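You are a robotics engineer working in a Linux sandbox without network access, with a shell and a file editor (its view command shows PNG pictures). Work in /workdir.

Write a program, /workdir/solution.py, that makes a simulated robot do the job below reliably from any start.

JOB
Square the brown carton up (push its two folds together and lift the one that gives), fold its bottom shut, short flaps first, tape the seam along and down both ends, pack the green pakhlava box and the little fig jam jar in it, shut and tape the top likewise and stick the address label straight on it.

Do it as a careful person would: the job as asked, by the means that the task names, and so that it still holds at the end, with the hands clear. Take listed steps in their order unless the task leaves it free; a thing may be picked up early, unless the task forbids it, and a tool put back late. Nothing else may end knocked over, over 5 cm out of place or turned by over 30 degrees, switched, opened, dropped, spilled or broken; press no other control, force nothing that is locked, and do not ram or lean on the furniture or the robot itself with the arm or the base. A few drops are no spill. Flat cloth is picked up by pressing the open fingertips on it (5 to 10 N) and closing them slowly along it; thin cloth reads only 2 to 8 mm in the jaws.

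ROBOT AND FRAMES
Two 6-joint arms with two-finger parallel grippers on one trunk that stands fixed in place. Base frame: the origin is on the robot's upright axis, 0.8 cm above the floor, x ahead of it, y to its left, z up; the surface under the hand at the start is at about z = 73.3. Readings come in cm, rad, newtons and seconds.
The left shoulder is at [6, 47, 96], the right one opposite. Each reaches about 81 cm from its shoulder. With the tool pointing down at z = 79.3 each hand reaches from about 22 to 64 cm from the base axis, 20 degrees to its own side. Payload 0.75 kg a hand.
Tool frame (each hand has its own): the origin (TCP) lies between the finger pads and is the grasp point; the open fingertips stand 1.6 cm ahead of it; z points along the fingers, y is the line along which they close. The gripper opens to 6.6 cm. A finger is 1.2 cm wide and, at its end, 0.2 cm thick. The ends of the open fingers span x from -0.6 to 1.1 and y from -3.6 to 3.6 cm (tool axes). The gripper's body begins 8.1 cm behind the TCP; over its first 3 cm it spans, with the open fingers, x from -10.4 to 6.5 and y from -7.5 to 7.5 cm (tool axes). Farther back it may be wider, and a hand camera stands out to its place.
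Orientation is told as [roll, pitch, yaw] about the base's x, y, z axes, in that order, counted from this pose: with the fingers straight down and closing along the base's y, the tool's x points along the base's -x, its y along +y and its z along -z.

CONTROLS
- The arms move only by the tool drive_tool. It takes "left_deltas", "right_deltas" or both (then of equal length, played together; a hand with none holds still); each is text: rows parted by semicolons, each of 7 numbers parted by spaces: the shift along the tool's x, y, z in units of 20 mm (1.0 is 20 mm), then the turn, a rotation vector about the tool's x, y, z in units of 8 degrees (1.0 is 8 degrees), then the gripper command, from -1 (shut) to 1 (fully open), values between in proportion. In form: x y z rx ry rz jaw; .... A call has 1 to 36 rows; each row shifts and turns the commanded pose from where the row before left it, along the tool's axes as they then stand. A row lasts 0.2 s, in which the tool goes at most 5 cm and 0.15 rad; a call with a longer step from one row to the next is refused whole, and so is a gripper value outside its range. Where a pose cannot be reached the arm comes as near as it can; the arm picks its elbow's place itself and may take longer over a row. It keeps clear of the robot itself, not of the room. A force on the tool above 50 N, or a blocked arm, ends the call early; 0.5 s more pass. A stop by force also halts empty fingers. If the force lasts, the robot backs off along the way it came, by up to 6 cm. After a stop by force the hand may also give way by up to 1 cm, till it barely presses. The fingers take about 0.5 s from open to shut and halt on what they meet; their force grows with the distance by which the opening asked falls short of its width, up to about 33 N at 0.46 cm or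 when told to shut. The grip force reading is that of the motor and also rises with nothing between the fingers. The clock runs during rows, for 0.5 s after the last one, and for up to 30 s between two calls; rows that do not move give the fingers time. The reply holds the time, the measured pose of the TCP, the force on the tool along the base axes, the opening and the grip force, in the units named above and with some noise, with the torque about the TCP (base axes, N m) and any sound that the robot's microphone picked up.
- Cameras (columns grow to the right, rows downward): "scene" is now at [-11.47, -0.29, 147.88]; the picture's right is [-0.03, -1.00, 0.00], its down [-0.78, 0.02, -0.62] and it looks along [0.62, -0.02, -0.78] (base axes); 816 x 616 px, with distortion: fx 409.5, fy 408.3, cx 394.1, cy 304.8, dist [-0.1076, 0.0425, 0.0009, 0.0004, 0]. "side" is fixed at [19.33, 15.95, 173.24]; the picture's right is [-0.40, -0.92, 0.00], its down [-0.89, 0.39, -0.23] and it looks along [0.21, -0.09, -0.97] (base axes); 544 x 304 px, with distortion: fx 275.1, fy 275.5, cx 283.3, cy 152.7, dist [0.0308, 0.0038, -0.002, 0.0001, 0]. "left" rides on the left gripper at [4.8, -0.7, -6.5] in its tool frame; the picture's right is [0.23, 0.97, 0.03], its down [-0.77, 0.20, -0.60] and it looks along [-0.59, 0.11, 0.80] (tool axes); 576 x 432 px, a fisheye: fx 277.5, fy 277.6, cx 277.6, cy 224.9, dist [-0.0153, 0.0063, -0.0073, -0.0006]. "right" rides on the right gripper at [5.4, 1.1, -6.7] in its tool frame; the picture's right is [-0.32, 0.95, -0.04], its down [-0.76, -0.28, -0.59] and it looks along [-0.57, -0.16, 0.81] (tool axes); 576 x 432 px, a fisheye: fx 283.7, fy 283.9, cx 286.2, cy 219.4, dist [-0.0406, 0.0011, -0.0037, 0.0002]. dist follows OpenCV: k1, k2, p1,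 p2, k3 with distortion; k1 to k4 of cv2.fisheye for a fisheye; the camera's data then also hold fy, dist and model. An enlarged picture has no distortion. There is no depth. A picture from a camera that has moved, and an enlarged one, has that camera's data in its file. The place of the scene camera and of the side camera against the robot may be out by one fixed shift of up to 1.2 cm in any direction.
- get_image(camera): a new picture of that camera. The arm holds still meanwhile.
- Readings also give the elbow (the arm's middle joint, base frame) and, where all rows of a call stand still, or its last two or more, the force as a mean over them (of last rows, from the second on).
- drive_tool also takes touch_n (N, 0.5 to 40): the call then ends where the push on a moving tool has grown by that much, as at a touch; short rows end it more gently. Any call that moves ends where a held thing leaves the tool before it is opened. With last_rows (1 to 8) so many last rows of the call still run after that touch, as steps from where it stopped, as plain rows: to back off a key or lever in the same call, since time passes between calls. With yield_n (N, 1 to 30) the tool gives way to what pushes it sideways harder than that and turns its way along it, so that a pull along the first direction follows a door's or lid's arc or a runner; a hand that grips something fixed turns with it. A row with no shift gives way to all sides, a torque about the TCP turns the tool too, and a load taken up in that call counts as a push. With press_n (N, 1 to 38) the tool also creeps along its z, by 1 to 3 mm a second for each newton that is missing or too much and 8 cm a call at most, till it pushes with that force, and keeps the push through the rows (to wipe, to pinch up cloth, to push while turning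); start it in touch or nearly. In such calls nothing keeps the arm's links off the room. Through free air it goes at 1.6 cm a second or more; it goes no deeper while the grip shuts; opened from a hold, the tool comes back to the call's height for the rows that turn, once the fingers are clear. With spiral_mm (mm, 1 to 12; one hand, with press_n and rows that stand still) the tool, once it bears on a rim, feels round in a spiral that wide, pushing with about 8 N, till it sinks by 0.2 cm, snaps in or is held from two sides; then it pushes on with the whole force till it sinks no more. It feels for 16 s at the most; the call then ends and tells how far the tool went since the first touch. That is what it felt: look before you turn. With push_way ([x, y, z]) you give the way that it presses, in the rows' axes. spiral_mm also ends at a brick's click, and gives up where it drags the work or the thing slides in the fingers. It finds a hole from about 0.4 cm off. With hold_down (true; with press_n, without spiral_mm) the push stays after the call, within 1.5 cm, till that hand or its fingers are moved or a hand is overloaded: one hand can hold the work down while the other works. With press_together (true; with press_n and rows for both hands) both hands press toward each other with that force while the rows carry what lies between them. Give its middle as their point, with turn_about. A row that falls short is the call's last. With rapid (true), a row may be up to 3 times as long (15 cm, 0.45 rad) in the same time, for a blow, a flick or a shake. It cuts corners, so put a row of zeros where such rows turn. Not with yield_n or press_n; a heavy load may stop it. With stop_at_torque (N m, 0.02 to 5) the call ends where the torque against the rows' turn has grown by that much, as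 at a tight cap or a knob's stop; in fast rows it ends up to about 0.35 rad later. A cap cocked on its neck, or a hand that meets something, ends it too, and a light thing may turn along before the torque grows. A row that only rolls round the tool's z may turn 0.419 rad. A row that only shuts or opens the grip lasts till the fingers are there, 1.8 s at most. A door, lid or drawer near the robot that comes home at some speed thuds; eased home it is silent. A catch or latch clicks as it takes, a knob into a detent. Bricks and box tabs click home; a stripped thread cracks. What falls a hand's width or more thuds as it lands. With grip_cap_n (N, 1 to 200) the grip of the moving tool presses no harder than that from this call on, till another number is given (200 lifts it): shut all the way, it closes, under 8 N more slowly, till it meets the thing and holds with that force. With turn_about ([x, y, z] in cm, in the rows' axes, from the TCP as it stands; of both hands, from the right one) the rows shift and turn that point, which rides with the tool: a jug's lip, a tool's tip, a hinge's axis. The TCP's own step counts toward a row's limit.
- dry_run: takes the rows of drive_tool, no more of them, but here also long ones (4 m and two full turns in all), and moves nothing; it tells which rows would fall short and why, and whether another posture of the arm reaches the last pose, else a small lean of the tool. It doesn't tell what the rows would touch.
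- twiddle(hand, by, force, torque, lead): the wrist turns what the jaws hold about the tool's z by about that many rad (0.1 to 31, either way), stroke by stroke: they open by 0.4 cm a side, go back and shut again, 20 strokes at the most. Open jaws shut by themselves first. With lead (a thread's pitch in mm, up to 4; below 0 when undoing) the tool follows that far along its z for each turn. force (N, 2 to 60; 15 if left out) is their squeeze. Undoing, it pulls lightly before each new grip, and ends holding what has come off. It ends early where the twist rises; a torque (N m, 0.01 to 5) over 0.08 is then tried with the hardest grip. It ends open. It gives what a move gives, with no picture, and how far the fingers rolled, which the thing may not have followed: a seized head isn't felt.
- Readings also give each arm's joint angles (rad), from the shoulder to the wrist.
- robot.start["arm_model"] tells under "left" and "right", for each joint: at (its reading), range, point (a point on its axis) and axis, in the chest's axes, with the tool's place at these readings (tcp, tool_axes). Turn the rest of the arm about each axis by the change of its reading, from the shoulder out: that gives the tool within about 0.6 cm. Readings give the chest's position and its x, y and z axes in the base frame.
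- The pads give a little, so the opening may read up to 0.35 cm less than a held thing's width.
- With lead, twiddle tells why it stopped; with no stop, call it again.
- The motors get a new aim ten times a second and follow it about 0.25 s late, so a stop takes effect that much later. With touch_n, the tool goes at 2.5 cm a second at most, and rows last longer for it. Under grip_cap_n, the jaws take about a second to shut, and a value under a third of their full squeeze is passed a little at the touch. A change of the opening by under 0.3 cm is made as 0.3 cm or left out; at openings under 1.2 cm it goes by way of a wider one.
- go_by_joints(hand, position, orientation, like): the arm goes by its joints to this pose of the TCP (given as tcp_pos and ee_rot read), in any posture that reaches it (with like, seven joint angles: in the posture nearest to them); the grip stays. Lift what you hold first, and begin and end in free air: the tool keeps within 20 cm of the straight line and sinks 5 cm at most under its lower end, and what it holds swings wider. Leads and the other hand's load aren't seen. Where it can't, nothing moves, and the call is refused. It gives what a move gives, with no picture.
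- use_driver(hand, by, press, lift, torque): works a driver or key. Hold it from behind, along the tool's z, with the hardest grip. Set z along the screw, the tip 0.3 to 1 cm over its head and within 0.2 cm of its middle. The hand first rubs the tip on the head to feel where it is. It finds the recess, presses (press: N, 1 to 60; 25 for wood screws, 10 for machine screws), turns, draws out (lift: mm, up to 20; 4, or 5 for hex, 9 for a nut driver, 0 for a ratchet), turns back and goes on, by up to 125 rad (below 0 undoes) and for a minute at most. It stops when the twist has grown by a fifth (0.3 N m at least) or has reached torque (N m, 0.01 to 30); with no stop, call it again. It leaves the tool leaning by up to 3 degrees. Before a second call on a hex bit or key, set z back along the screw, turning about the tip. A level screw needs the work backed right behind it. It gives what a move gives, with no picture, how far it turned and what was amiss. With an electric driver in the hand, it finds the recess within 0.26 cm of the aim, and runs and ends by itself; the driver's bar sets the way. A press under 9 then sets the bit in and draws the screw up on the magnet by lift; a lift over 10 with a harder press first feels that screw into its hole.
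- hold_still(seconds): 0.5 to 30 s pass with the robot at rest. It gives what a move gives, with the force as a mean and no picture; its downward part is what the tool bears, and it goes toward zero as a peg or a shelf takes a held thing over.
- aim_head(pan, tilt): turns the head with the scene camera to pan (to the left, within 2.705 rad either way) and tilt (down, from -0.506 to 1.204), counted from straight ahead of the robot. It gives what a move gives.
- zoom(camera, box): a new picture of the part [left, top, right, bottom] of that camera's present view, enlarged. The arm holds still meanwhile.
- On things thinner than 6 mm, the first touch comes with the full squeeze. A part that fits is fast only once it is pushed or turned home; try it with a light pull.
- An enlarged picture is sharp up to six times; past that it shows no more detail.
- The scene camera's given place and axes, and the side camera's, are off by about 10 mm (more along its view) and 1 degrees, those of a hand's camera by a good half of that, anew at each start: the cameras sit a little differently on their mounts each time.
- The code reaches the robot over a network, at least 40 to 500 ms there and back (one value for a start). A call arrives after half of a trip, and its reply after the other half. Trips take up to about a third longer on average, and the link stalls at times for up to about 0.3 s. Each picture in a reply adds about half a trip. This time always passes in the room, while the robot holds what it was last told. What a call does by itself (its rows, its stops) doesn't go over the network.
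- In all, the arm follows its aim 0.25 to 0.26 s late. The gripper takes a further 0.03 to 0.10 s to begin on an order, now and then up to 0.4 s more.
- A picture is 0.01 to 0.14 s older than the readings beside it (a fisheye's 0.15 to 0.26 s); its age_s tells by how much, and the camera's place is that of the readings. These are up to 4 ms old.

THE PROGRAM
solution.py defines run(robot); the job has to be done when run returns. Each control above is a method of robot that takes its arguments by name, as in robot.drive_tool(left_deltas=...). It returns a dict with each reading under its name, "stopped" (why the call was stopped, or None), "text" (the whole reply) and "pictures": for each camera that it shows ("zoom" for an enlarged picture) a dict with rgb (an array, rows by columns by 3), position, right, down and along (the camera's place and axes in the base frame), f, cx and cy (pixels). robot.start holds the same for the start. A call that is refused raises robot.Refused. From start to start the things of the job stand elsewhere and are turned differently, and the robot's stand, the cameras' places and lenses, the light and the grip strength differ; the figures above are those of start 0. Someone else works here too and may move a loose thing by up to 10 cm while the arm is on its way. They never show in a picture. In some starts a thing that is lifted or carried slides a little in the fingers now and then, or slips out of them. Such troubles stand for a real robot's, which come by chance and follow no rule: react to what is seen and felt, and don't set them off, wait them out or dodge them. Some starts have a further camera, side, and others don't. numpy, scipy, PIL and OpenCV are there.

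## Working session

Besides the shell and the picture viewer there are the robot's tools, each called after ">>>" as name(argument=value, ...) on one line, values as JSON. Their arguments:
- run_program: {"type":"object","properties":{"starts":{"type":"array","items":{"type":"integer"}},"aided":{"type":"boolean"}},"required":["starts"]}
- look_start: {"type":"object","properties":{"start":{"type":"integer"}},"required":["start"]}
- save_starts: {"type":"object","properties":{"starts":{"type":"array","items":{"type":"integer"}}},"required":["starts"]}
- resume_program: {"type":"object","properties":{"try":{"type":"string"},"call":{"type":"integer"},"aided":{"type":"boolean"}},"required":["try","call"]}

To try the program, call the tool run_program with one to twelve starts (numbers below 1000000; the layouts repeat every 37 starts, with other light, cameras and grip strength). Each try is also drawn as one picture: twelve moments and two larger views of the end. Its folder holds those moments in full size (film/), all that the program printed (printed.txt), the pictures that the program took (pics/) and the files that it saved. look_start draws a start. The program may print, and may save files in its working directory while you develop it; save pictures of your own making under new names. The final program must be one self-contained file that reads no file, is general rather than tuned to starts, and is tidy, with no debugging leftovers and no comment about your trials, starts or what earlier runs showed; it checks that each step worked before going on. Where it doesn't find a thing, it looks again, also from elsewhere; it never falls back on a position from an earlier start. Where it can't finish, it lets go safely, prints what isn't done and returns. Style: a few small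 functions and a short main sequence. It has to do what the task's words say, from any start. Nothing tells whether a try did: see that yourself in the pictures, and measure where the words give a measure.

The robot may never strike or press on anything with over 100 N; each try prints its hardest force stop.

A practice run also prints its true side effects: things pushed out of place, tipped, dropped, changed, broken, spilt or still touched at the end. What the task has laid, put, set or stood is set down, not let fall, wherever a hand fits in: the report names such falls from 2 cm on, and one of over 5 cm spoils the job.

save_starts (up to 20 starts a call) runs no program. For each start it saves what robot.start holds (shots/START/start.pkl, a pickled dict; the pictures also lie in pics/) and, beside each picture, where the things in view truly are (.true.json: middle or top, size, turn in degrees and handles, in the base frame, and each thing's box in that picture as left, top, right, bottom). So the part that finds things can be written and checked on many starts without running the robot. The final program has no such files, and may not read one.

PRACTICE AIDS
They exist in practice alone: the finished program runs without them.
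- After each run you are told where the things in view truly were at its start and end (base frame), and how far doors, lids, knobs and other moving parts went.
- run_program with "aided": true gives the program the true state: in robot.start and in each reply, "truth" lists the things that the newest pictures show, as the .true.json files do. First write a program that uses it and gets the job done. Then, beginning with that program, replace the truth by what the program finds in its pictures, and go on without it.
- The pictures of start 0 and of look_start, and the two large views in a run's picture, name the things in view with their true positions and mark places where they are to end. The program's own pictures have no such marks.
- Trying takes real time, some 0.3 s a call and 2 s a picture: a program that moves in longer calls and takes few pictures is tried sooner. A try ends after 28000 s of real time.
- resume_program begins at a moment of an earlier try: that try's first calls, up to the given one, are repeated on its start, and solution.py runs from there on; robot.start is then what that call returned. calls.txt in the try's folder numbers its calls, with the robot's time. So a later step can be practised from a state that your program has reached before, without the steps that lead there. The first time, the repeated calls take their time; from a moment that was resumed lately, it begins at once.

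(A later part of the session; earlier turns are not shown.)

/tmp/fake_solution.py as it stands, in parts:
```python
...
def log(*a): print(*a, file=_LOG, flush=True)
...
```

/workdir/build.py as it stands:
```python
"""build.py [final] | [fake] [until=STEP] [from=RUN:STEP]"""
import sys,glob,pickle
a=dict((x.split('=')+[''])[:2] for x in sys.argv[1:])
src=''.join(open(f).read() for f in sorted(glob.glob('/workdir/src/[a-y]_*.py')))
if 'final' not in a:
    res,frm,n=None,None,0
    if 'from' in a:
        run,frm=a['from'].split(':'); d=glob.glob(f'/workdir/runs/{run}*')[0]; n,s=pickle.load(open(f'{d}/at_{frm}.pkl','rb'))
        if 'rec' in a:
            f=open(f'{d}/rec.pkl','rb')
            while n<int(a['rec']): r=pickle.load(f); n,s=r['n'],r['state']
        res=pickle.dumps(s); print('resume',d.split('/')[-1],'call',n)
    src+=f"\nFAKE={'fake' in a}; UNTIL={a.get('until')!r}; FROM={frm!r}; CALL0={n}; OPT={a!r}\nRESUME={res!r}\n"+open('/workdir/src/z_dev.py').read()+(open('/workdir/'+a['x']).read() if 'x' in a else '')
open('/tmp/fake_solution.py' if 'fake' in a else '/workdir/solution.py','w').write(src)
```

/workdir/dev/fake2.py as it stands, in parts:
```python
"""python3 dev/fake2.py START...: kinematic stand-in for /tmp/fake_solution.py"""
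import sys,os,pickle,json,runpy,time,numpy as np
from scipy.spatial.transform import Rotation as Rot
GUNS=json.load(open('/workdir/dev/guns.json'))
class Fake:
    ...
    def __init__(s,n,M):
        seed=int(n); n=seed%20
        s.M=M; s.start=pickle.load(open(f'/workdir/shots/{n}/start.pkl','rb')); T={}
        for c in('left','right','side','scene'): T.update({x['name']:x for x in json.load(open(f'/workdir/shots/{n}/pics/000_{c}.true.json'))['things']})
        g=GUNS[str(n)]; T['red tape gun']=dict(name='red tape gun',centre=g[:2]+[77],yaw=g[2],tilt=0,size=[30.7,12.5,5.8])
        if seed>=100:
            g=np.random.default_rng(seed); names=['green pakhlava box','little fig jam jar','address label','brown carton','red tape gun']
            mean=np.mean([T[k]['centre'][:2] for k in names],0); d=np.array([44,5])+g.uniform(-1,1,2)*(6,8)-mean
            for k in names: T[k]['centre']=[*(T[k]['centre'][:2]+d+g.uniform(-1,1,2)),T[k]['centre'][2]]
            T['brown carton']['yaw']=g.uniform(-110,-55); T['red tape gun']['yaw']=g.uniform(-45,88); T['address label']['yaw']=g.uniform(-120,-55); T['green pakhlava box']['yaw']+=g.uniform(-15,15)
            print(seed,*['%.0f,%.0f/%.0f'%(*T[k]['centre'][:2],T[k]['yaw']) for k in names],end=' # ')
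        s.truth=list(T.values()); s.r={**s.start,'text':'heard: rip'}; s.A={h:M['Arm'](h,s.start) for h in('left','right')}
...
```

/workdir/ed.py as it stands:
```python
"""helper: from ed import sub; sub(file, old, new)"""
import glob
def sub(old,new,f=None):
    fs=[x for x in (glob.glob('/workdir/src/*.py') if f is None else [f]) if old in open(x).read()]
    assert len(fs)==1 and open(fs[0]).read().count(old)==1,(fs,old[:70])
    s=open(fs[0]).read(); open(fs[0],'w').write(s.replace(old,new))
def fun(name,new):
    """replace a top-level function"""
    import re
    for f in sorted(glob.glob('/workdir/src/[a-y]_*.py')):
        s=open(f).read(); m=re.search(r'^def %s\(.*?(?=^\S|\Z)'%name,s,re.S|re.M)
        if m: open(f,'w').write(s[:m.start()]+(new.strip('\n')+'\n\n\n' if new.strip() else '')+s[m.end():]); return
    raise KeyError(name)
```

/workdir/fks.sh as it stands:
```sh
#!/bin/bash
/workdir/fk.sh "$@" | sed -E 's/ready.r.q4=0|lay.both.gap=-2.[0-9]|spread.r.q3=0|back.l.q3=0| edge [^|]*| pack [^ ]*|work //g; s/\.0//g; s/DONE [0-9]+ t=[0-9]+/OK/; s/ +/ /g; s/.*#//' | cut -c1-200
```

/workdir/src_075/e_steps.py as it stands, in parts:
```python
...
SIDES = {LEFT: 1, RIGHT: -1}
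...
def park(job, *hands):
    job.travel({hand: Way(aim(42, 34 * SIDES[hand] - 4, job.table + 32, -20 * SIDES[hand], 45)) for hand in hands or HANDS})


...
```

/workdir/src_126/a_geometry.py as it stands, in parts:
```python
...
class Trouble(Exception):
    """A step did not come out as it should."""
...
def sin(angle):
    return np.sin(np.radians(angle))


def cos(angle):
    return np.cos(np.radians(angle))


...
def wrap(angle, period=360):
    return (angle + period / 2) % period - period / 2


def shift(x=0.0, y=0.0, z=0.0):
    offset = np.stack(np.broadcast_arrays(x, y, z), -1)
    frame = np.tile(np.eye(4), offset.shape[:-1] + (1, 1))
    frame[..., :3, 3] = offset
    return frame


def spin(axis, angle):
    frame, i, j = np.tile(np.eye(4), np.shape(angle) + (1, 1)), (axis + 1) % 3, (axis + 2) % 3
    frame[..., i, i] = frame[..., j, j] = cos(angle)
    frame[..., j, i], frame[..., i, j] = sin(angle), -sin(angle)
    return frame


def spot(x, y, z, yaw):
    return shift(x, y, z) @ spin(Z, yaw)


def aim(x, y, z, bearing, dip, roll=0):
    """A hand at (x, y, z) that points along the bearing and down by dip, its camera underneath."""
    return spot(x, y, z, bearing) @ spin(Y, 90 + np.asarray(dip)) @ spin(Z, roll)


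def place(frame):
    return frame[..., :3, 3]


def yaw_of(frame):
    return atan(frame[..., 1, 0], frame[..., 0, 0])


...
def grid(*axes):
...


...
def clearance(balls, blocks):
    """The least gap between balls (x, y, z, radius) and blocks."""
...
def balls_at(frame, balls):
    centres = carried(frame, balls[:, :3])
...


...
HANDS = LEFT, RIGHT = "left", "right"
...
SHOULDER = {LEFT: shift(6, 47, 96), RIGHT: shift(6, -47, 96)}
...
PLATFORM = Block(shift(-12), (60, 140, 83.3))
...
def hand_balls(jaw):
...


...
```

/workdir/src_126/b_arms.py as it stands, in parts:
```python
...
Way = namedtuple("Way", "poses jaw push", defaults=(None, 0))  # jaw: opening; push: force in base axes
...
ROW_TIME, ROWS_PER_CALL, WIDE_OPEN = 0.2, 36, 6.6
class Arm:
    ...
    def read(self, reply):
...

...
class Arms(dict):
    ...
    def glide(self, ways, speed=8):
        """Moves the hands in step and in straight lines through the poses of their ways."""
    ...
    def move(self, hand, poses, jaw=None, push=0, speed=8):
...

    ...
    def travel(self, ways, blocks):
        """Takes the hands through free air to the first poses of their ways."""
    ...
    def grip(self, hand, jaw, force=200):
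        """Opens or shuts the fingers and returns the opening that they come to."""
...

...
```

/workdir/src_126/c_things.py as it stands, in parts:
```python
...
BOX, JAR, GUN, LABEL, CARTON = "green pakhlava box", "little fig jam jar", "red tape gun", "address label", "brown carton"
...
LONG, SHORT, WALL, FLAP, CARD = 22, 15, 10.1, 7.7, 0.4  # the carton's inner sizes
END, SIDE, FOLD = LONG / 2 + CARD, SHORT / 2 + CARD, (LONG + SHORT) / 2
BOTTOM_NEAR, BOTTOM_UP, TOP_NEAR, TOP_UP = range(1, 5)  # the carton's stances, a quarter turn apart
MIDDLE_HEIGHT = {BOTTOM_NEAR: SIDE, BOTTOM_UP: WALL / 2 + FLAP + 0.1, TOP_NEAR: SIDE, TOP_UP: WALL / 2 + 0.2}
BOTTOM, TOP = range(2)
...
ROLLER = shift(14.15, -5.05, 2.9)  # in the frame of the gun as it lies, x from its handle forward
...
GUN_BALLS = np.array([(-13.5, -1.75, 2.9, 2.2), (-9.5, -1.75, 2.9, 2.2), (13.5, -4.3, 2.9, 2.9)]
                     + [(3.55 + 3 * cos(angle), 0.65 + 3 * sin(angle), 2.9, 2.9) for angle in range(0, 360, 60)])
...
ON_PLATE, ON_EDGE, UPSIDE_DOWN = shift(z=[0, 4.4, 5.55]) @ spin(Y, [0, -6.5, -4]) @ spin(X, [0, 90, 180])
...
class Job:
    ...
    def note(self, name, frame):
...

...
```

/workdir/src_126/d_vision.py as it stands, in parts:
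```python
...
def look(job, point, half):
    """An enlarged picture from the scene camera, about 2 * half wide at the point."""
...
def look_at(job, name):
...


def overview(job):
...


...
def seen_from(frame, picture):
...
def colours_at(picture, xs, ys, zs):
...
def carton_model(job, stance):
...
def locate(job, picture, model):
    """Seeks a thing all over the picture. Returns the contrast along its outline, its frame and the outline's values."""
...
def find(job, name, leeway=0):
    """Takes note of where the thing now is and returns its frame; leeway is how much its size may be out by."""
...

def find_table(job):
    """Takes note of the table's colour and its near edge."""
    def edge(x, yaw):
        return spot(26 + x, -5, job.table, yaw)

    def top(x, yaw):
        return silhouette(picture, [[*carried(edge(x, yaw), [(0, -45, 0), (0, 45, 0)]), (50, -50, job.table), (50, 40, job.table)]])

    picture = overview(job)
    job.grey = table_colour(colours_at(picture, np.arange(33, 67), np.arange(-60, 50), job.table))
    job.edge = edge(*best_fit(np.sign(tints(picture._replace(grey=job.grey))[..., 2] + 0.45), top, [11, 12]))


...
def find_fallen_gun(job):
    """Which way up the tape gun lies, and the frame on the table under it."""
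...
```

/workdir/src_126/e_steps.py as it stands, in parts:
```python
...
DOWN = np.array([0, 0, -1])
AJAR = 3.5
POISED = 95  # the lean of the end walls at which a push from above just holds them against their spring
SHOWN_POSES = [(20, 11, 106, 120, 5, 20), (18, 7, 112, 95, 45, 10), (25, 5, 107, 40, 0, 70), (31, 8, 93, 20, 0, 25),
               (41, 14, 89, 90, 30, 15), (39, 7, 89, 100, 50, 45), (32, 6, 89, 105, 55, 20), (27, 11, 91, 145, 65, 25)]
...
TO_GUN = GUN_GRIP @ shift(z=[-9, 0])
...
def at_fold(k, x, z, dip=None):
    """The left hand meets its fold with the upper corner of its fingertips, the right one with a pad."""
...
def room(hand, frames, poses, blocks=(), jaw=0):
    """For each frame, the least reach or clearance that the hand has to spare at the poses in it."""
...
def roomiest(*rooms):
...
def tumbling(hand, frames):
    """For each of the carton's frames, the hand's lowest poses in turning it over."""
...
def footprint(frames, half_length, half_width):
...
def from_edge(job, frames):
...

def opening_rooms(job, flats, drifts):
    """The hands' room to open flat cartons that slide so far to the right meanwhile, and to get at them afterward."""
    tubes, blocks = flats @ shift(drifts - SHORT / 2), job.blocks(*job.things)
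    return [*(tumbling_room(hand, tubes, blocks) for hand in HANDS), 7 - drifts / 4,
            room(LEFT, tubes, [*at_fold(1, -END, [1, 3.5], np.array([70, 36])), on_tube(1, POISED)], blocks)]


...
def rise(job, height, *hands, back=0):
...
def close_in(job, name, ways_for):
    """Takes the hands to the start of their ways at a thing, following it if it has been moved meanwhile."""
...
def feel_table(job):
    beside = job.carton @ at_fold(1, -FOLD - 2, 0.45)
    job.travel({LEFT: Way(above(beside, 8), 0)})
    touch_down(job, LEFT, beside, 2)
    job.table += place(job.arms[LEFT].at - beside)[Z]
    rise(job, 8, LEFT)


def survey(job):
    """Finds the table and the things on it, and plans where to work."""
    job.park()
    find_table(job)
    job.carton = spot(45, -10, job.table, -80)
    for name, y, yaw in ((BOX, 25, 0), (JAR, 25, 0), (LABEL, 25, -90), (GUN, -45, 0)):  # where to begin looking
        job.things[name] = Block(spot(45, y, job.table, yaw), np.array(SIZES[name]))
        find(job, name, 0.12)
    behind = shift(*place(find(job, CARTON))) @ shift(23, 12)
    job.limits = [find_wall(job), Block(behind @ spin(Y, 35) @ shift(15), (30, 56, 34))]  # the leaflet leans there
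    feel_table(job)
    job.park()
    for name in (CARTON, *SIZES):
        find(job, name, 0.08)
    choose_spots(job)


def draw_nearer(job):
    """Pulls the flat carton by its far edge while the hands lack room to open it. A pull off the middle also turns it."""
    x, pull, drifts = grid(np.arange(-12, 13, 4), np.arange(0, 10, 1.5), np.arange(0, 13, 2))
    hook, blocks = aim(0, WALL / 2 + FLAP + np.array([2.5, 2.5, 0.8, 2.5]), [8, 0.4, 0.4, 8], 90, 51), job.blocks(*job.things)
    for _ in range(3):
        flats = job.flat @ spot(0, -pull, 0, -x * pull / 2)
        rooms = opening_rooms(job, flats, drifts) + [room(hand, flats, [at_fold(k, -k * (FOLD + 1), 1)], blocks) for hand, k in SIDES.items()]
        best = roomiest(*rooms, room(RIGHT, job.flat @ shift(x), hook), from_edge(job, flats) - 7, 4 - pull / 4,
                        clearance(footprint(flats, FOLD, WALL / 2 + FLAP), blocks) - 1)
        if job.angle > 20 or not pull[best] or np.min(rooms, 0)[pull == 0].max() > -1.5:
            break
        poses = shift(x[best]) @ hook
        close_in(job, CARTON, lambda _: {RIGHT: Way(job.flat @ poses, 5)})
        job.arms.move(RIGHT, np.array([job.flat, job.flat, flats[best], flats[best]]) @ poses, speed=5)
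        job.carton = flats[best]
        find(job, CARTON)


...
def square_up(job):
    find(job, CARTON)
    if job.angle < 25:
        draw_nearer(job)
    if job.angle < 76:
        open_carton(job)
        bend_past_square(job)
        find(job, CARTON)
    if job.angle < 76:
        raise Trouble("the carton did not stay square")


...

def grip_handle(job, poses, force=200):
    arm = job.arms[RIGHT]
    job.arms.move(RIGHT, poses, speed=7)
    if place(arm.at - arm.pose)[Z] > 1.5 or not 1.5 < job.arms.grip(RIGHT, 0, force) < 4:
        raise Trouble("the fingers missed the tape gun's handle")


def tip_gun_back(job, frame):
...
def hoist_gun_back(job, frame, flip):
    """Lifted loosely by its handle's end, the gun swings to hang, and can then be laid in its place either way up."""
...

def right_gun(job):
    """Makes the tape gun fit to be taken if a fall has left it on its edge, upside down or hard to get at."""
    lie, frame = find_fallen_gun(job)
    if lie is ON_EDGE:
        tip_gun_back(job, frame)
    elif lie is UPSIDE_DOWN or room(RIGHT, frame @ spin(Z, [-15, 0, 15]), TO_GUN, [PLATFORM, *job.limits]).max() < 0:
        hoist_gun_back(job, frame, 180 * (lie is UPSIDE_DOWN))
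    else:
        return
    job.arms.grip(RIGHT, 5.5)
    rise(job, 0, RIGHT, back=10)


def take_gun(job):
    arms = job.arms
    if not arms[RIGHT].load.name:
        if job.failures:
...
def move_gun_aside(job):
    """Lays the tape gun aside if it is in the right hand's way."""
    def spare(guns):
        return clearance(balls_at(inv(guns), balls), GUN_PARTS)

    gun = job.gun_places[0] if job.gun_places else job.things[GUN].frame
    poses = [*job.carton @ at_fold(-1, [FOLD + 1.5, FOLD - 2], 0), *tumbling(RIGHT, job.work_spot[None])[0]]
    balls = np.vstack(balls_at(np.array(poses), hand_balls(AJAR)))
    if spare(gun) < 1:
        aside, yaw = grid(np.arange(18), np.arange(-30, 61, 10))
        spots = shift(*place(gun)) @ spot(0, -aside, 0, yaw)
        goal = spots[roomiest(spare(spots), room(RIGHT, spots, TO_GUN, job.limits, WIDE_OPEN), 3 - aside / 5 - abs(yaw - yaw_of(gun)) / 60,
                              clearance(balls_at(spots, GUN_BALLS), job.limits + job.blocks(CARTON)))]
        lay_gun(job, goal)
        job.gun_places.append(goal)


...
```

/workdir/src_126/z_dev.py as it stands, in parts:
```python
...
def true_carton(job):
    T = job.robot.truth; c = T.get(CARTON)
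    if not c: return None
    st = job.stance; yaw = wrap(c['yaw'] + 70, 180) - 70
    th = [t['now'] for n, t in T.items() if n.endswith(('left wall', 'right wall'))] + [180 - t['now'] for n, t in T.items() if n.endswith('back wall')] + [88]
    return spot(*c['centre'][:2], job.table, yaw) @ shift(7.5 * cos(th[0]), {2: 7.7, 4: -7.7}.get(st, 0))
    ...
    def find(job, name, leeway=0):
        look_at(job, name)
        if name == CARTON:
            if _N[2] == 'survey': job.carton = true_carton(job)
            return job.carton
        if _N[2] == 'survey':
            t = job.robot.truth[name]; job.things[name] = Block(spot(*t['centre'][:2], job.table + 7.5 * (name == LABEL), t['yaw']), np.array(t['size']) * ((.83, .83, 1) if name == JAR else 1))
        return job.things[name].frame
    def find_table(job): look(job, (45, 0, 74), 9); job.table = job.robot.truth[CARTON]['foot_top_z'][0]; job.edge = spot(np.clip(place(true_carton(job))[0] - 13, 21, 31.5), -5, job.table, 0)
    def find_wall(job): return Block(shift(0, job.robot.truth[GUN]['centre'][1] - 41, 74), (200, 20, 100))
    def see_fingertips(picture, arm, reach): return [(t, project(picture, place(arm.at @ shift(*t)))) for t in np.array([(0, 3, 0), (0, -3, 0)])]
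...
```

```bash
cd /workdir && for s in 20 21 22 23 24 25; do for k in 0 1 2 3 4; do f=$(ls runs/1*_start$((s+37*k))/log.txt 2>/dev/null | head -1); [ -n "$f" ] && grep -q "STEP survey" $f && { echo $s $(grep -m1 "SEE carton" $f | awk '{print $6}') $(grep -m1 "SEE gun" $f | awk '{print $6}'); break; }; done; done
cat > /tmp/e.py <<'E'
from ed import *
V,S='/workdir/src/d_vision.py','/workdir/src/e_steps.py'
sub('''def find_table(job):''','''def find_flat_carton(job):
    """Seeks it at any turn. The slit between its upper flaps lies nearer to the fold that stays down."""
    def slit_depth(frame):
        xs, ys = (SHORT - LONG) / 2 + np.arange(-2, 2, 0.1), np.arange(WALL / 2 + 1, BRIM - 1, 0.5)
        shades = np.array([[np.log(colours_at(seen_from(frame, picture), x, side * ys, 1.3) + 4).mean() for side in (-1, 1)] for x in xs])
        return np.sum(np.median(shades, 0) - shades.min(0))

    picture, model = overview(job), carton_model(job, BOTTOM_NEAR)
    job.carton = max((locate(job, picture, model._replace(frame=spin(Z, yaw))) for yaw in (-90, 0)), key=lambda fit: fit[0])[1]
    find(job, CARTON)
    picture = look_at(job, CARTON)
    job.carton = max(job.carton @ spin(Z, [0, 180]), key=slit_depth)


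def find_table(job):''',V)
sub('''END, SIDE, FOLD = LONG / 2 + CARD, SHORT / 2 + CARD, (LONG + SHORT) / 2
''','''END, SIDE = LONG / 2 + CARD, SHORT / 2 + CARD
FOLD, BRIM = (LONG + SHORT) / 2, WALL / 2 + FLAP  # half its length and width when flat
''')
sub('BOTTOM_UP: WALL / 2 + FLAP + 0.1','BOTTOM_UP: BRIM + 0.1')
sub('aim(0, WALL / 2 + FLAP + np.array','aim(0, BRIM + np.array')
sub('footprint(flats, FOLD, WALL / 2 + FLAP)','footprint(flats, FOLD, BRIM)')
sub('''    beside = job.carton @ at_fold(1, -FOLD - 2, 0.45)
''','''    quarters = round(lacking_turn(job.carton) / 90)
    beside = job.carton @ spin(Z, 90 * quarters) @ at_fold(1, -(FOLD, BRIM)[quarters % 2] - 2, 0.45)
''')
sub('''    job.carton = spot(45, -10, job.table, -80)
''','''    find_flat_carton(job)
''')
sub('''shift(*place(find(job, CARTON))) @ shift(23, 12)''','''shift(*place(job.carton)) @ shift(23, 12)''')
sub('''def opening_rooms(''','''def lacking_turn(flats):
    """How far flat cartons are from lying with the fold that gives on the right and the other on the left."""
    return wrap(-87 - yaw_of(flats))


def opening_rooms(''')
sub('''AJAR = 3.5
''','''AJAR = 3.5
ASLANT = 36  # the most that the flat carton may lie turned from crosswise when it is opened
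''')
sub('''def draw_nearer(job):''','''def turn_flat_carton(job):
    """Pushes at the flat carton's edges until it lies crosswise. A push off the middle turns it about a point across from there."""
    edge, share, turn, dip = np.array(grid(range(0, 360, 90), (-0.8, -0.5, 0.5, 0.8), range(10, 61, 10), (65, 85)))[..., None]
    depth, offset = np.where(edge % 180, BRIM, FOLD + CARD), share * np.where(edge % 180, FOLD, BRIM)
    pivots, middle = spin(Z, edge) @ shift(y=-90 / offset), place(job.carton)
    swings = pivots @ spin(Z, -np.sign(offset) * turn * [0, 0, 0, 0.33, 0.67, 1, 1]) @ inv(pivots)
    tips = swings @ spin(Z, edge) @ shift(-depth - [2.5, 2.5, 0.5, 0.5, 0.5, 0.5, 2.5], offset, [8, 0.3, 0.3, 0.3, 0.3, 0.3, 8])
    blocks = job.limits + job.blocks(*job.things)
    for _ in range(8):
        flats = job.carton @ swings
        poses = {hand: aim(*np.moveaxis(place(job.carton @ tips), -1, 0), -40 * k, dip) for hand, k in SIDES.items()}
        reaches = np.array([room(hand, shift()[None], poses[hand], [PLATFORM, *blocks]) for hand in HANDS])
        best = roomiest(reaches.max(0), clearance(footprint(flats, FOLD, BRIM), blocks).min(1) - 2, from_edge(job, flats[:, -1]) - 7,
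                        2 - norm(place(flats[:, -1]) - middle, axis=1) / 4, (abs(lacking_turn(job.carton)) - abs(lacking_turn(flats[:, -1]))) / 15 - 2)
        hand, planned = HANDS[reaches[:, best].argmax()], job.carton
        job.arms.glide(close_in(job, CARTON, lambda carton: {hand: Way(carton @ inv(planned) @ poses[hand][best], 0)}), speed=5)
        job.carton = job.carton @ swings[best, -1]
        job.park(hand)
        if abs(lacking_turn(find(job, CARTON))) < ASLANT / 2:
            return
    raise Trouble("the flat carton did not turn")


def draw_nearer(job):''')
sub('''    if job.angle < 25:
        draw_nearer(job)
''','''    if job.angle < 25 and abs(lacking_turn(job.carton)) > ASLANT:
        turn_flat_carton(job)
    if job.angle < 25:
        draw_nearer(job)
''')
sub('''    """Lays the tape gun aside if it is in the right hand's way."""''','''    """Lays the tape gun aside if it is in the way of the right hand, or of the flat carton as that is turned."""''')
sub('''    poses = [*job.carton @ at_fold(-1, [FOLD + 1.5, FOLD - 2], 0), *tumbling(RIGHT, job.work_spot[None])[0]]
    balls = np.vstack(balls_at(np.array(poses), hand_balls(AJAR)))
''','''    aslant = abs(lacking_turn(job.carton)) > ASLANT
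    flat = job.carton @ spin(Z, aslant * lacking_turn(job.carton))
    poses = [*flat @ at_fold(-1, [FOLD + 1.5, FOLD - 2], 0), *tumbling(RIGHT, job.work_spot[None])[0]]
    balls = np.vstack([*balls_at(np.array(poses), hand_balls(AJAR)), (*place(flat), aslant * (np.hypot(FOLD, BRIM) + 4))])
''')
sub('''def right_gun(job):''','''def drag_gun_nearer(job):
    """Takes the gun by its handle's end or by its roller, and draws it over the table to where the hand has room."""
    gun, home = job.things[GUN].frame, place(job.gun_places[-1])
    end, bearing, dip, roll, x, y = grid((0, 1), (-25, 0, 25), range(35, 90, 10), (0, 180), range(40, 61, 4), home[Y] + np.arange(-6, 7, 6))
    ends = gun @ [shift(-13, -1.8, 2.9), ROLLER @ spin(Z, 155)]
    grips = spot(*place(ends).T, yaw_of(ends))[end] @ aim(0, 0, 0, bearing, dip, roll)
    pulls = shift(*(np.outer(goal - start, [0, 0, 0.5, 1]) for goal, start in zip((x, y), place(gun))))
    poses, blocks = pulls @ grips[:, None] @ shift(z=[-7, 1.8, 1.8, 1.8]), job.limits + job.blocks(CARTON)
    best = roomiest(*(room(RIGHT, poses[:, i], shift(), [PLATFORM, *blocks], WIDE_OPEN) for i in range(4)), 4 - (x - 40) / 5 - abs(bearing) / 25,
                    clearance(balls_at(pulls[:, -1] @ gun, GUN_BALLS), blocks), from_edge(job, pulls[:, -1] @ gun) - 10)
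    job.travel({RIGHT: Way(poses[best], WIDE_OPEN)})
    grip_gun(job, poses[best, :2], 16)
    job.arms.move(RIGHT, poses[best, 2:], speed=5)
    job.note(GUN, pulls[best, -1] @ gun)


def right_gun(job):''',S)
s=open(S).read().replace('grip_handle','grip_gun').replace("the fingers missed the tape gun's handle","the fingers missed the tape gun"); open(S,'w').write(s)
fun('right_gun','''
def right_gun(job):
    """Makes the tape gun fit to be taken if a fall has left it far off, on its edge, upside down or hard to get at."""
    for _ in range(3):
        lie, frame = find_fallen_gun(job)
        if lie is ON_PLATE and room(RIGHT, frame @ spin(Z, [-15, 0, 15]), TO_GUN, [PLATFORM, *job.limits]).max() > 0:
            break
        if norm(place(frame @ shift([-12, 0]) - SHOULDER[RIGHT]), axis=1).max() > 62:
            drag_gun_nearer(job)
        elif lie is ON_EDGE:
            tip_gun_back(job, frame)
        else:
            hoist_gun_back(job, frame, 180 * (lie is UPSIDE_DOWN))
        job.arms.grip(RIGHT, 5.5)
        rise(job, 0, RIGHT, back=10)
''')
sub('''    def find_wall(job): return''','''    def find_flat_carton(job): look(job, (45, 0, 74), 9); job.carton = spot(*job.robot.truth[CARTON]['centre'][:2], job.table, job.robot.truth[CARTON]['yaw']) @ shift(7.5)
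    def find_wall(job): return''')
sub('''            if _N[2] == 'survey': job.carton = true_carton(job)
''','')
sub('''st = job.stance; yaw = wrap(c['yaw'] + 70, 180) - 70''','''st = job.stance; yaw = c['yaw'] if st == 1 else wrap(c['yaw'] + 70, 180) - 70''')
import json
G=json.load(open('dev/guns.json')); G.update({'26':[48.6,-36,-42],'27':[50.4,-49,-33],'28':[43.9,-44.6,-40],'29':[39.5,-49.8,19],'30':[54,-48.2,61],'31':[47.7,-37.2,-42],'32':[57.5,-47.7,-32],'33':[52,-43,20],'34':[41,-51.2,81],'35':[52.7,-42.3,60]}); json.dump(G,open('dev/guns.json','w'))
sub("seed=int(n); n=seed%20","seed=int(n); n=seed%20 if seed>=100 else seed",'dev/fake2.py')
sub("T['brown carton']['yaw']=g.uniform(-110,-55);","c=T['brown carton']; a0=np.radians(c['yaw']); c['yaw']=g.uniform(-110,-55) if seed<200 else g.uniform(-50,230); a1=np.radians(c['yaw']); c['centre'][0]+=7.5*(np.cos(a0)-np.cos(a1)); c['centre'][1]+=7.5*(np.sin(a0)-np.sin(a1));",'dev/fake2.py')
E
PYTHONPATH=. python3 /tmp/e.py && ./fks.sh 31 27 200 201 202 203; grep -E "rooms (turn_flat|move_gun|draw)|RETRY" /tmp/fake/{31,200,201,202,203}/log.txt | cut -c11-
```

```text
20 42.7,-17.8,74.0/-73 41.9,-43.1,74.0/14
21 45.3,-22.6,74.0/-106 54.3,-54.4,74.0/1
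22 38.6,-6.0,74.0/-83 48.8,-39.7,74.0/74
23 38.1,-19.8,74.0/-86 43.8,-49.1,74.0/22
24 39.8,-11.2,74.0/-86 49.6,-45.2,74.0/-19
25 47.5,-11.2,74.0/-98 54.0,-51.5,74.0/42
27 43,-14/-59| 43,-14/-59| OK survey.l.q2=0 survey.l.q1=0 
31 43,-14/-59| 43,-14/-59| OK jar.l.q3=0 
 200 43,-14/-59| 43,-14/-59| OK survey.l.q1=0 
 201 43,-14/-59| 43,-14/-59| FAILED square Trouble(OutOfReach("the is out of the right hand's reach")) [('attempt', 1708)] survey.l.q2=0 survey.l.q1=0 square.r.q1=0 square.l.q2=0
 202 41.5,-12/-56| 41.5,-12/-56| OK square.r.red t=-0.3 bshort.r.q2=0 
 203 43,-14/-59| 43,-14/-59| OK survey.l.q2=0 survey.l.q1=0 
31/log.txt:  rooms move_gun_aside 10 2.2,15.4,0.8,7.6
31/log.txt:  rooms turn_flat_carton 161 2.0,0.4,6.4,1.2,0.0
31/log.txt:  rooms turn_flat_carton 174 6.0,0.4,1.9,-0.1,0.7
31/log.txt:  rooms turn_flat_carton 101 2.5,4.2,3.6,1.4,-0.5
31/log.txt:  rooms draw_nearer 42 2.5,4.4,7.0,4.7,7.0,4.2,9.0,3.6,4.0,10.0
200/log.txt:  rooms move_gun_aside 119 1.7,6.9,0.0,9.0
200/log.txt:  rooms turn_flat_carton 175 4.3,0.2,3.7,0.5,0.7
200/log.txt:  rooms draw_nearer 47 3.3,2.1,4.5,6.7,2.9,6.8,5.9,3.7,4.0,7.6
201/log.txt:  rooms move_gun_aside 24 2.9,7.3,1.4,13.4
201/log.txt:  rooms turn_flat_carton 164 8.4,-0.9,18.0,0.7,1.3
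201/log.txt:  rooms turn_flat_carton 161 1.0,-0.7,21.0,0.0,0.0
201/log.txt:  rooms draw_nearer 319 -0.8,1.2,5.0,1.9,1.5,6.9,-10.5,12.0,1.8,1.4
201/log.txt:RETRY the work is out of the right hand's reach
201/log.txt:  rooms draw_nearer 319 -0.8,1.2,5.0,1.9,1.5,6.9,-10.5,12.0,1.8,1.4
201/log.txt:RETRY the work is out of the right hand's reach
201/log.txt:  rooms draw_nearer 319 -0.8,1.2,5.0,1.9,1.5,6.9,-10.5,12.0,1.8,1.4
201/log.txt:RETRY the work is out of the right hand's reach
201/log.txt:  rooms draw_nearer 319 -0.8,1.2,5.0,1.9,1.5,6.9,-10.5,12.0,1.8,1.4
201/log.txt:RETRY the work is out of the right hand's reach
201/log.txt:  rooms draw_nearer 319 -0.8,1.2,5.0,1.9,1.5,6.9,-10.5,12.0,1.8,1.4
201/log.txt:RETRY the work is out of the right hand's reach
202/log.txt:  rooms move_gun_aside 24 1.8,6.1,1.4,9.2
202/log.txt:  rooms turn_flat_carton 164 3.7,4.7,1.1,0.7,0.8
202/log.txt:  rooms turn_flat_carton 190 2.1,3.3,2.9,0.7,2.0
202/log.txt:  rooms turn_flat_carton 117 2.4,0.8,8.0,1.3,1.3
202/log.txt:  rooms turn_flat_carton 146 2.2,0.8,8.8,1.3,-0.7
202/log.txt:  rooms draw_nearer 128 3.3,2.5,6.0,3.6,7.0,2.9,6.0,5.9,3.2,7.7
203/log.txt:  rooms move_gun_aside 166 2.5,7.5,2.1,9.4
203/log.txt:  rooms turn_flat_carton 18 2.1,0.5,8.5,1.0,0.7
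203/log.txt:  rooms turn_flat_carton 92 3.8,1.3,3.0,0.5,1.3
203/log.txt:  rooms turn_flat_carton 5 4.2,6.1,2.4,0.3,-0.5
203/log.txt:  rooms draw_nearer 42 3.0,5.2,7.0,6.5,7.0,5.8,11.8,2.4,4.0,7.1
```

```bash
cd /workdir && cat > /tmp/e.py <<'E'
from ed import *
sub("shift(y=-90 / offset), place(job.carton)\n","shift(y=-90 / offset), (42, place(job.carton)[Y], job.table)\n")
E
PYTHONPATH=. python3 /tmp/e.py && ./fks.sh 31 201 204 205; grep -E "rooms (turn_flat|move_gun|draw)|RETRY" /tmp/fake/{31,201}/log.txt | cut -c11-; python3 build.py; cat dev/x121.py | head -30
```

```text
31 43,-14/-59| 43,-14/-59| OK jar.l.q3=0 
 201 43,-14/-59| 43,-14/-59| OK survey.l.q2=0 survey.l.q1=0 square.r.q1=0 square.l.addre=0.2 
 204 43,-14/-59| 43,-14/-59| OK box.l.littl=0 
 205 43,-14/-59| 43,-14/-59| OK survey.l.q1=0 square.l.littl=-1.2 square.l.q1=0 
31/log.txt:  rooms move_gun_aside 10 2.2,15.4,0.8,7.6
31/log.txt:  rooms turn_flat_carton 161 2.0,0.4,6.4,0.9,0.0
31/log.txt:  rooms turn_flat_carton 174 6.0,0.4,1.9,0.2,0.7
31/log.txt:  rooms turn_flat_carton 101 2.5,4.2,3.6,2.0,-0.5
31/log.txt:  rooms draw_nearer 42 2.5,4.4,7.0,4.7,7.0,4.2,9.0,3.6,4.0,10.0
201/log.txt:  rooms move_gun_aside 24 2.9,7.3,1.4,13.4
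201/log.txt:  rooms turn_flat_carton 159 10.8,-0.2,15.9,-1.1,-0.7
201/log.txt:  rooms turn_flat_carton 174 -0.8,-0.2,11.7,-0.6,0.7
201/log.txt:  rooms turn_flat_carton 98 0.2,0.2,12.9,-0.4,-0.7
201/log.txt:  rooms draw_nearer 43 -0.3,0.4,6.5,1.8,2.4,4.5,2.0,12.9,4.0,3.9

def true_gun(t, guess):
    def miss(v):
        G = moved(guess, [0, 0, 0, *v]); G[:3, 3] = t['centre']
        return [*(carried(G, [HANDLE])[0] - t['handles'][0]) / 0.05, wrap(yaw_of(G) - t['yaw'], 360) * np.hypot(*G[:2, 0]) / 0.3, (np.degrees(np.arccos(G[2, 2])) - t.get('tilt', 0)) / 0.3]
    G = moved(guess, [0, 0, 0, *least_squares(miss, np.zeros(3)).x]); G[:3, 3] = t['centre']
    return G @ shift(z=-2.9)
HANDLE = (-9.35, -1.75, 0)
def gun_text(G):
    return '%s lean %.0f tilt %.0f steer %.0f' % (F(place(G @ ROLLER)), atan(G[2, 0], G[0, 0]) + 60, np.degrees(np.arcsin(G[2, 2])), np.degrees(np.arcsin(G[0, 2])))
def peek(job):
    arm = job.arms[RIGHT]
    look(job, place(arm.at @ arm.nose), 17); record(job, 'peek')
    t, c = job.robot.truth.get(GUN), job.robot.truth.get(CARTON)
    G = arm.at @ inv(arm.load.grip)
    if t and c:
        C = true_carton(job); C[2, 3] = c['centre'][2] + 5.0
        if job.stance == BOTTOM_UP: C[2, 3] = c['centre'][2] + 5.1
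        log('     peek', _N[0], 'TRUE', gun_text(inv(C) @ true_gun(t, G)), ' READ', gun_text(inv(job.rim) @ G), ' carton', FF(inv(job.rim) @ C), c.get('tilt'))

_glide = Arms.glide
def glide(self, ways, speed=8):
    _glide(self, ways, speed)
    import sys
    f = sys._getframe(1)
    if f.f_code.co_name == 'roll' and f.f_locals['stations'][-1][2] in (-32, -15, 25, 40, 39) and len(f.f_locals['stations']) + (f.f_locals['stations'][-1][0] > 0) > 1: peek(JOB)
Arms.glide = glide
wrapped('roller_beside_seam', lambda out, job: log('  BESIDE %.1f' % out))
```

>>> run_program(starts=[26,33,31,29], aided=true)

```text
start 26: the program ran to its end; ended at 1236 s after 479 calls; force stops 0; side effects: none; picture: runs/128_start26/film.png
truly, at the start (base frame, cm): brown carton middle [39.3, -4.3, 74.3], turned -65.0 degrees; green pakhlava box middle [28.5, 38.9, 75.8], turned -15.0 degrees; brown carton inside top [35.3, -6.2, 82.0], turned -65.0 degrees; little fig jam jar middle [29.7, 25.6, 76.6], turned -73.0 degrees; address label middle [45.1, 37.0, 81.6], turned -89.0 degrees; label feeder middle [47.6, 37.1, 77.9], turned -89.0 degrees; brown carton left bottom flap middle [30.1, -4.8, 75.0], turned to 0.0 degrees (shut 90.0, open 0.0); brown carton left wall middle [37.8, -1.1, 75.0], turned to 2.0 degrees (shut 90.0, open 0.0); brown carton front bottom flap middle [31.3, -8.1, 74.3], turned to 0.0 degrees (shut 90.0, open 0.0); brown carton left top flap middle [45.5, 2.5, 75.0], turned to 0.0 degrees (shut 90.0, open 0.0); brown carton front top flap middle [47.3, -0.5, 74.3], turned to 0.0 degrees (shut 90.0, open 0.0); brown carton back bottom flap middle [37.7, -21.6, 75.2], turned to 0.3 degrees (shut 90.0, open 0.0); brown carton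 back wall middle [45.7, -17.8, 75.2], turned to 178.0 degrees (shut 90.0, open 0.0); brown carton back top flap middle [53.8, -14.0, 75.2], turned to 0.0 degrees (shut 90.0, open 0.0); carton leaflet middle [71.9, 3.3, 87.4], turned -99.0 degrees; red tape gun middle [48.6, -36.0, 77.0], turned -42.0 degrees
truly, at the end (base frame, cm): brown carton middle [44.5, -4.2, 79.4], turned -52.0 degrees; green pakhlava box middle [36.7, -6.2, 76.5], turned -52.0 degrees; brown carton inside top [38.5, -8.9, 74.9], turned -52.0 degrees; little fig jam jar middle [42.8, -14.0, 77.3], turned 10.0 degrees; address label middle [41.3, -7.8, 84.6], turned -140.0 degrees; label feeder middle [47.6, 37.1, 77.9], turned -89.0 degrees; red tape gun middle [48.8, -36.2, 77.0], turned -42.0 degrees; brown carton right top flap middle [43.0, -14.7, 84.0], turned to 90.0 degrees (shut 90.0, open 0.0); brown carton right wall middle [45.3, -17.7, 79.4], turned to 90.2 degrees (shut 90.0, open 0.0); brown carton back top flap middle [35.4, -11.3, 84.4], turned to 90.2 degrees (shut 90.0, open 0.0); brown carton back wall middle [32.4, -13.6, 79.4], turned to 89.8 degrees (shut 90.0, open 0.0); brown carton front top flap middle [41.5, -6.5, 84.4], turned to 90.3 degrees (shut 90.0, open 0.0); brown carton left top flap middle [33.9, -3.1, 84.0], turned to 90.0 degrees (shut 90.0, open 0.0); brown carton left wall middle [31.5, -0.1, 79.4], turned to 90.2 degrees (shut 90.0, open 0.0); brown carton back bottom flap middle [35.4, -11.3, 74.3], turned to 90.0 degrees (shut 90.0, open 0.0)
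truly, parts that move: brown carton left bottom flap turns from 90 (shut) to 0 (open) degrees: 0 at the start, 0 to 114.1 on the way, 89.7 at the end; brown carton left wall turns from 90 (shut) to 0 (open) degrees: 2 at the start, 2 to 135 on the way, 90.2 at the end; brown carton front bottom flap turns from 90 (shut) to 0 (open) degrees: 0 at the start, -2 to 90.3 on the way, 90 at the end; brown carton left top flap turns from 90 (shut) to 0 (open) degrees: 0 at the start, 0 to 115.2 on the way, 90 at the end; brown carton front top flap turns from 90 (shut) to 0 (open) degrees: 0 at the start, -38.6 to 90.3 on the way, 90.3 at the end; brown carton back bottom flap turns from 90 (shut) to 0 (open) degrees: 0.3 at the start, -0.2 to 90.3 on the way, 90 at the end; brown carton back wall turns from 90 (shut) to 0 (open) degrees: 178 at the start, 45 to 178 on the way, 89.8 at the end; brown carton back top flap turns from 90 (shut) to 0 (open) degrees: 0 at the start, -33.7 to 90.3 on the way, 90.2 at the end

start 33: the program ran to its end; ended at 1059 s after 397 calls; force stops 0; side effects: none; picture: runs/128_start33/film.png
truly, at the start (base frame, cm): brown carton middle [42.9, -4.2, 74.6], turned -80.0 degrees; green pakhlava box middle [40.0, 28.1, 76.1], turned 33.0 degrees; brown carton inside top [38.5, -5.0, 82.3], turned -80.0 degrees; little fig jam jar middle [37.7, 17.0, 77.1], turned -106.0 degrees; address label middle [56.5, 21.3, 82.0], turned -88.0 degrees; brown carton front bottom flap middle [34.2, -5.8, 74.6], turned to 0.0 degrees (shut 90.0, open 0.0); brown carton left bottom flap middle [33.9, -2.2, 75.3], turned to 0.0 degrees (shut 90.0, open 0.0); brown carton back bottom flap middle [36.9, -20.5, 75.6], turned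 to 0.0 degrees (shut 90.0, open 0.0); brown carton left wall middle [42.3, -0.7, 75.3], turned to 2.0 degrees (shut 90.0, open 0.0); brown carton back wall middle [45.6, -18.9, 75.6], turned to 178.0 degrees (shut 90.0, open 0.0); brown carton left top flap middle [50.6, 0.8, 75.3], turned to 0.0 degrees (shut 90.0, open 0.0); brown carton front top flap middle [51.6, -2.6, 74.6], turned to 0.0 degrees (shut 90.0, open 0.0); brown carton back top flap middle [54.3, -17.3, 75.6], turned to 0.0 degrees (shut 90.0, open 0.0); label feeder middle [59.1, 21.3, 78.2], turned -88.0 degrees
truly, at the end (base frame, cm): brown carton middle [45.8, -8.3, 79.7], turned -54.0 degrees; green pakhlava box middle [37.5, -9.5, 76.8], turned -54.0 degrees; brown carton inside top [39.6, -12.7, 75.3], turned -54.0 degrees; little fig jam jar middle [44.0, -18.5, 77.8], turned -27.0 degrees; address label middle [41.6, -11.7, 85.0], turned -145.0 degrees; brown carton right top flap middle [43.9, -18.7, 84.4], turned to 90.0 degrees (shut 90.0, open 0.0); brown carton right wall middle [46.0, -21.8, 79.7], turned to 90.3 degrees (shut 90.0, open 0.0); brown carton back top flap middle [36.4, -14.9, 84.8], turned to 90.2 degrees (shut 90.0, open 0.0); red tape gun middle [55.8, -45.4, 77.4], turned 12.0 degrees; brown carton back wall middle [33.3, -17.1, 79.7], turned to 89.7 degrees (shut 90.0, open 0.0); label feeder middle [59.1, 21.4, 78.2], turned -88.0 degrees; brown carton front top flap middle [42.7, -10.5, 84.8], turned to 90.3 degrees (shut 90.0, open 0.0); brown carton left top flap middle [35.2, -6.7, 84.4], turned to 90.0 degrees (shut 90.0, open 0.0); brown carton back bottom flap middle [36.4, -14.9, 74.6], turned to 90.0 degrees (shut 90.0, open 0.0); brown carton front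 bottom flap middle [42.7, -10.5, 74.6], turned to 90.0 degrees (shut 90.0, open 0.0); brown carton left wall middle [33.0, -3.6, 79.7], turned to 90.3 degrees (shut 90.0, open 0.0)
truly, parts that move: brown carton front bottom flap turns from 90 (shut) to 0 (open) degrees: 0 at the start, -2.8 to 90.3 on the way, 90 at the end; brown carton left bottom flap turns from 90 (shut) to 0 (open) degrees: 0 at the start, 0 to 114.2 on the way, 89.7 at the end; brown carton back bottom flap turns from 90 (shut) to 0 (open) degrees: 0 at the start, 0 to 90.3 on the way, 90 at the end; brown carton left wall turns from 90 (shut) to 0 (open) degrees: 2 at the start, 2 to 135 on the way, 90.3 at the end; brown carton back wall turns from 90 (shut) to 0 (open) degrees: 178 at the start, 45 to 178 on the way, 89.7 at the end; brown carton left top flap turns from 90 (shut) to 0 (open) degrees: 0 at the start, 0 to 117.5 on the way, 90 at the end; brown carton front top flap turns from 90 (shut) to 0 (open) degrees: 0 at the start, -35 to 90.3 on the way, 90.3 at the end; brown carton back top flap turns from 90 (shut) to 0 (open) degrees: 0 at the start, -34.1 to 90.3 on the way, 90.2 at the end

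start 31: the program ran to its end; ended at 1347 s after 483 calls; force stops 1, the hardest at 69 N; side effects: none; picture: runs/128_start31/film.png
truly, at the start (base frame, cm): brown carton middle [37.2, -11.8, 73.9], turned 9.0 degrees; green pakhlava box middle [32.8, 39.3, 75.3], turned 26.0 degrees; brown carton inside top [38.0, -16.2, 81.6], turned 9.0 degrees; little fig jam jar middle [37.7, 26.6, 76.3], turned -84.0 degrees; address label middle [53.4, 36.0, 81.2], turned -94.0 degrees; brown carton left top flap middle [32.4, -4.0, 74.5], turned to 0.0 degrees (shut 90.0, open 0.0); label feeder middle [56.0, 35.8, 77.5], turned -94.0 degrees; brown carton left wall middle [33.8, -12.4, 74.5], turned to 2.0 degrees (shut 90.0, open 0.0); brown carton front top flap middle [35.8, -3.0, 73.9], turned to 0.0 degrees (shut 90.0, open 0.0); brown carton left bottom flap middle [35.2, -20.8, 74.5], turned to 0.0 degrees (shut 90.0, open 0.0); brown carton front bottom flap middle [38.7, -20.6, 73.9], turned to 0.0 degrees (shut 90.0, open 0.0); brown carton back top flap middle [50.6, -0.6, 74.8], turned to 0.0 degrees (shut 90.0, open 0.0); brown carton back wall middle [52.0, -9.4, 74.8], turned to 178.0 degrees (shut 90.0, open 0.0); brown carton back bottom flap middle [53.5, -18.1, 74.8], turned to 0.0 degrees (shut 90.0, open 0.0)
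truly, at the end (base frame, cm): brown carton middle [46.1, -7.0, 79.0], turned -57.0 degrees; green pakhlava box middle [38.1, -8.3, 76.0], turned -57.0 degrees; brown carton inside top [39.6, -11.2, 74.5], turned -57.0 degrees; little fig jam jar middle [43.4, -17.0, 77.0], turned -112.0 degrees; address label middle [42.4, -10.7, 84.2], turned -146.0 degrees; brown carton right top flap middle [43.7, -17.4, 83.6], turned to 90.0 degrees (shut 90.0, open 0.0); red tape gun middle [47.9, -37.7, 76.6], turned -41.0 degrees; label feeder middle [56.0, 35.8, 77.5], turned -94.0 degrees; brown carton right wall middle [45.7, -20.6, 79.0], turned to 90.1 degrees (shut 90.0, open 0.0); brown carton back top flap middle [36.4, -13.3, 84.0], turned to 90.2 degrees (shut 90.0, open 0.0); brown carton front top flap middle [42.9, -9.1, 84.0], turned to 90.3 degrees (shut 90.0, open 0.0); brown carton back wall middle [33.2, -15.4, 79.0], turned to 89.9 degrees (shut 90.0, open 0.0); brown carton right bottom flap middle [43.7, -17.4, 74.3], turned to 89.7 degrees (shut 90.0, open 0.0); brown carton left top flap middle [35.6, -5.1, 83.6], turned to 90.0 degrees (shut 90.0, open 0.0); brown carton back bottom flap middle [36.4, -13.3, 73.9], turned to 90.0 degrees (shut 90.0, open 0.0); brown carton left wall middle [33.5, -1.9, 79.0], turned to 90.1 degrees (shut 90.0, open 0.0)
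truly, parts that move: brown carton left top flap turns from 90 (shut) to 0 (open) degrees: 0 at the start, 0 to 118.2 on the way, 90 at the end; brown carton left wall turns from 90 (shut) to 0 (open) degrees: 2 at the start, 2 to 135 on the way, 90.1 at the end; brown carton front top flap turns from 90 (shut) to 0 (open) degrees: 0 at the start, -35.8 to 90.3 on the way, 90.3 at the end; brown carton left bottom flap turns from 90 (shut) to 0 (open) degrees: 0 at the start, 0 to 115.3 on the way, 89.7 at the end; brown carton front bottom flap turns from 90 (shut) to 0 (open) degrees: 0 at the start, -0.3 to 90.3 on the way, 90 at the end; brown carton back top flap turns from 90 (shut) to 0 (open) degrees: 0 at the start, -35.2 to 90.3 on the way, 90.2 at the end; brown carton back wall turns from 90 (shut) to 0 (open) degrees: 178 at the start, 45 to 178 on the way, 89.9 at the end; brown carton back bottom flap turns from 90 (shut) to 0 (open) degrees: 0 at the start, -0.6 to 90.3 on the way, 90 at the end

start 29: the program ran to its end; ended at 1134 s after 453 calls; force stops 0; side effects: none; picture: runs/128_start29/film.png
truly, at the start (base frame, cm): brown carton middle [38.5, -11.2, 74.2], turned -113.0 degrees; green pakhlava box middle [37.8, 23.6, 75.7], turned 5.0 degrees; brown carton inside top [34.4, -9.5, 81.9], turned -113.0 degrees; little fig jam jar middle [39.6, 13.3, 76.7], turned -142.0 degrees; address label middle [51.0, 17.9, 81.6], turned -101.0 degrees; brown carton front bottom flap middle [30.3, -7.8, 74.2], turned to 0.0 degrees (shut 90.0, open 0.0); brown carton left wall middle [39.9, -8.0, 74.9], turned to 2.0 degrees (shut 90.0, open 0.0); brown carton left bottom flap middle [32.0, -4.7, 74.9], turned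 to 0.0 degrees (shut 90.0, open 0.0); brown carton back wall middle [32.7, -25.0, 75.1], turned to 178.0 degrees (shut 90.0, open 0.0); brown carton back bottom flap middle [24.5, -21.6, 75.1], turned to 0.0 degrees (shut 90.0, open 0.0); label feeder middle [53.6, 17.4, 77.8], turned -101.0 degrees; brown carton left top flap middle [47.7, -11.3, 74.9], turned to 0.0 degrees (shut 90.0, open 0.0); brown carton front top flap middle [46.7, -14.7, 74.2], turned to 0.0 degrees (shut 90.0, open 0.0); brown carton back top flap middle [40.9, -28.5, 75.1], turned to 0.0 degrees (shut 90.0, open 0.0); red tape gun middle [39.5, -49.8, 76.9], turned 19.0 degrees
truly, at the end (base frame, cm): brown carton middle [45.4, -9.1, 79.3], turned -56.0 degrees; green pakhlava box middle [37.4, -10.8, 76.4], turned -55.0 degrees; brown carton inside top [39.1, -13.4, 74.8], turned -56.0 degrees; little fig jam jar middle [43.4, -19.2, 77.4], turned -78.0 degrees; address label middle [41.4, -12.3, 84.5], turned -145.0 degrees; brown carton right top flap middle [43.3, -19.5, 84.0], turned to 90.0 degrees (shut 90.0, open 0.0); brown carton right wall middle [45.4, -22.7, 79.3], turned to 89.7 degrees (shut 90.0, open 0.0); red tape gun middle [39.7, -49.8, 76.9], turned 19.0 degrees; brown carton back top flap middle [35.9, -15.6, 84.3], turned to 90.2 degrees (shut 90.0, open 0.0); label feeder middle [53.1, 17.8, 77.8], turned -101.0 degrees; brown carton front top flap middle [42.3, -11.2, 84.3], turned to 90.3 degrees (shut 90.0, open 0.0); brown carton back wall middle [32.8, -17.8, 79.3], turned to 90.3 degrees (shut 90.0, open 0.0); brown carton right bottom flap middle [43.3, -19.5, 74.6], turned to 89.7 degrees (shut 90.0, open 0.0); brown carton left top flap middle [35.0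, -7.4, 84.0], turned to 90.0 degrees (shut 90.0, open 0.0); brown carton back bottom flap middle [35.9, -15.6, 74.2], turned to 90.0 degrees (shut 90.0, open 0.0); brown carton front bottom flap middle [42.3, -11.2, 74.2], turned to 90.0 degrees (shut 90.0, open 0.0)
truly, parts that move: brown carton front bottom flap turns from 90 (shut) to 0 (open) degrees: 0 at the start, 0 to 90.3 on the way, 90 at the end; brown carton left wall turns from 90 (shut) to 0 (open) degrees: 2 at the start, 2 to 135 on the way, 89.7 at the end; brown carton left bottom flap turns from 90 (shut) to 0 (open) degrees: 0 at the start, -1.2 to 113 on the way, 89.7 at the end; brown carton back wall turns from 90 (shut) to 0 (open) degrees: 178 at the start, 45 to 178 on the way, 90.3 at the end; brown carton back bottom flap turns from 90 (shut) to 0 (open) degrees: 0 at the start, -0.6 to 90.3 on the way, 90 at the end; brown carton left top flap turns from 90 (shut) to 0 (open) degrees: 0 at the start, 0 to 118.4 on the way, 90 at the end; brown carton front top flap turns from 90 (shut) to 0 (open) degrees: 0 at the start, -40.2 to 90.3 on the way, 90.3 at the end; brown carton back top flap turns from 90 (shut) to 0 (open) degrees: 0 at the start, -33.4 to 90.3 on the way, 90.2 at the end
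```

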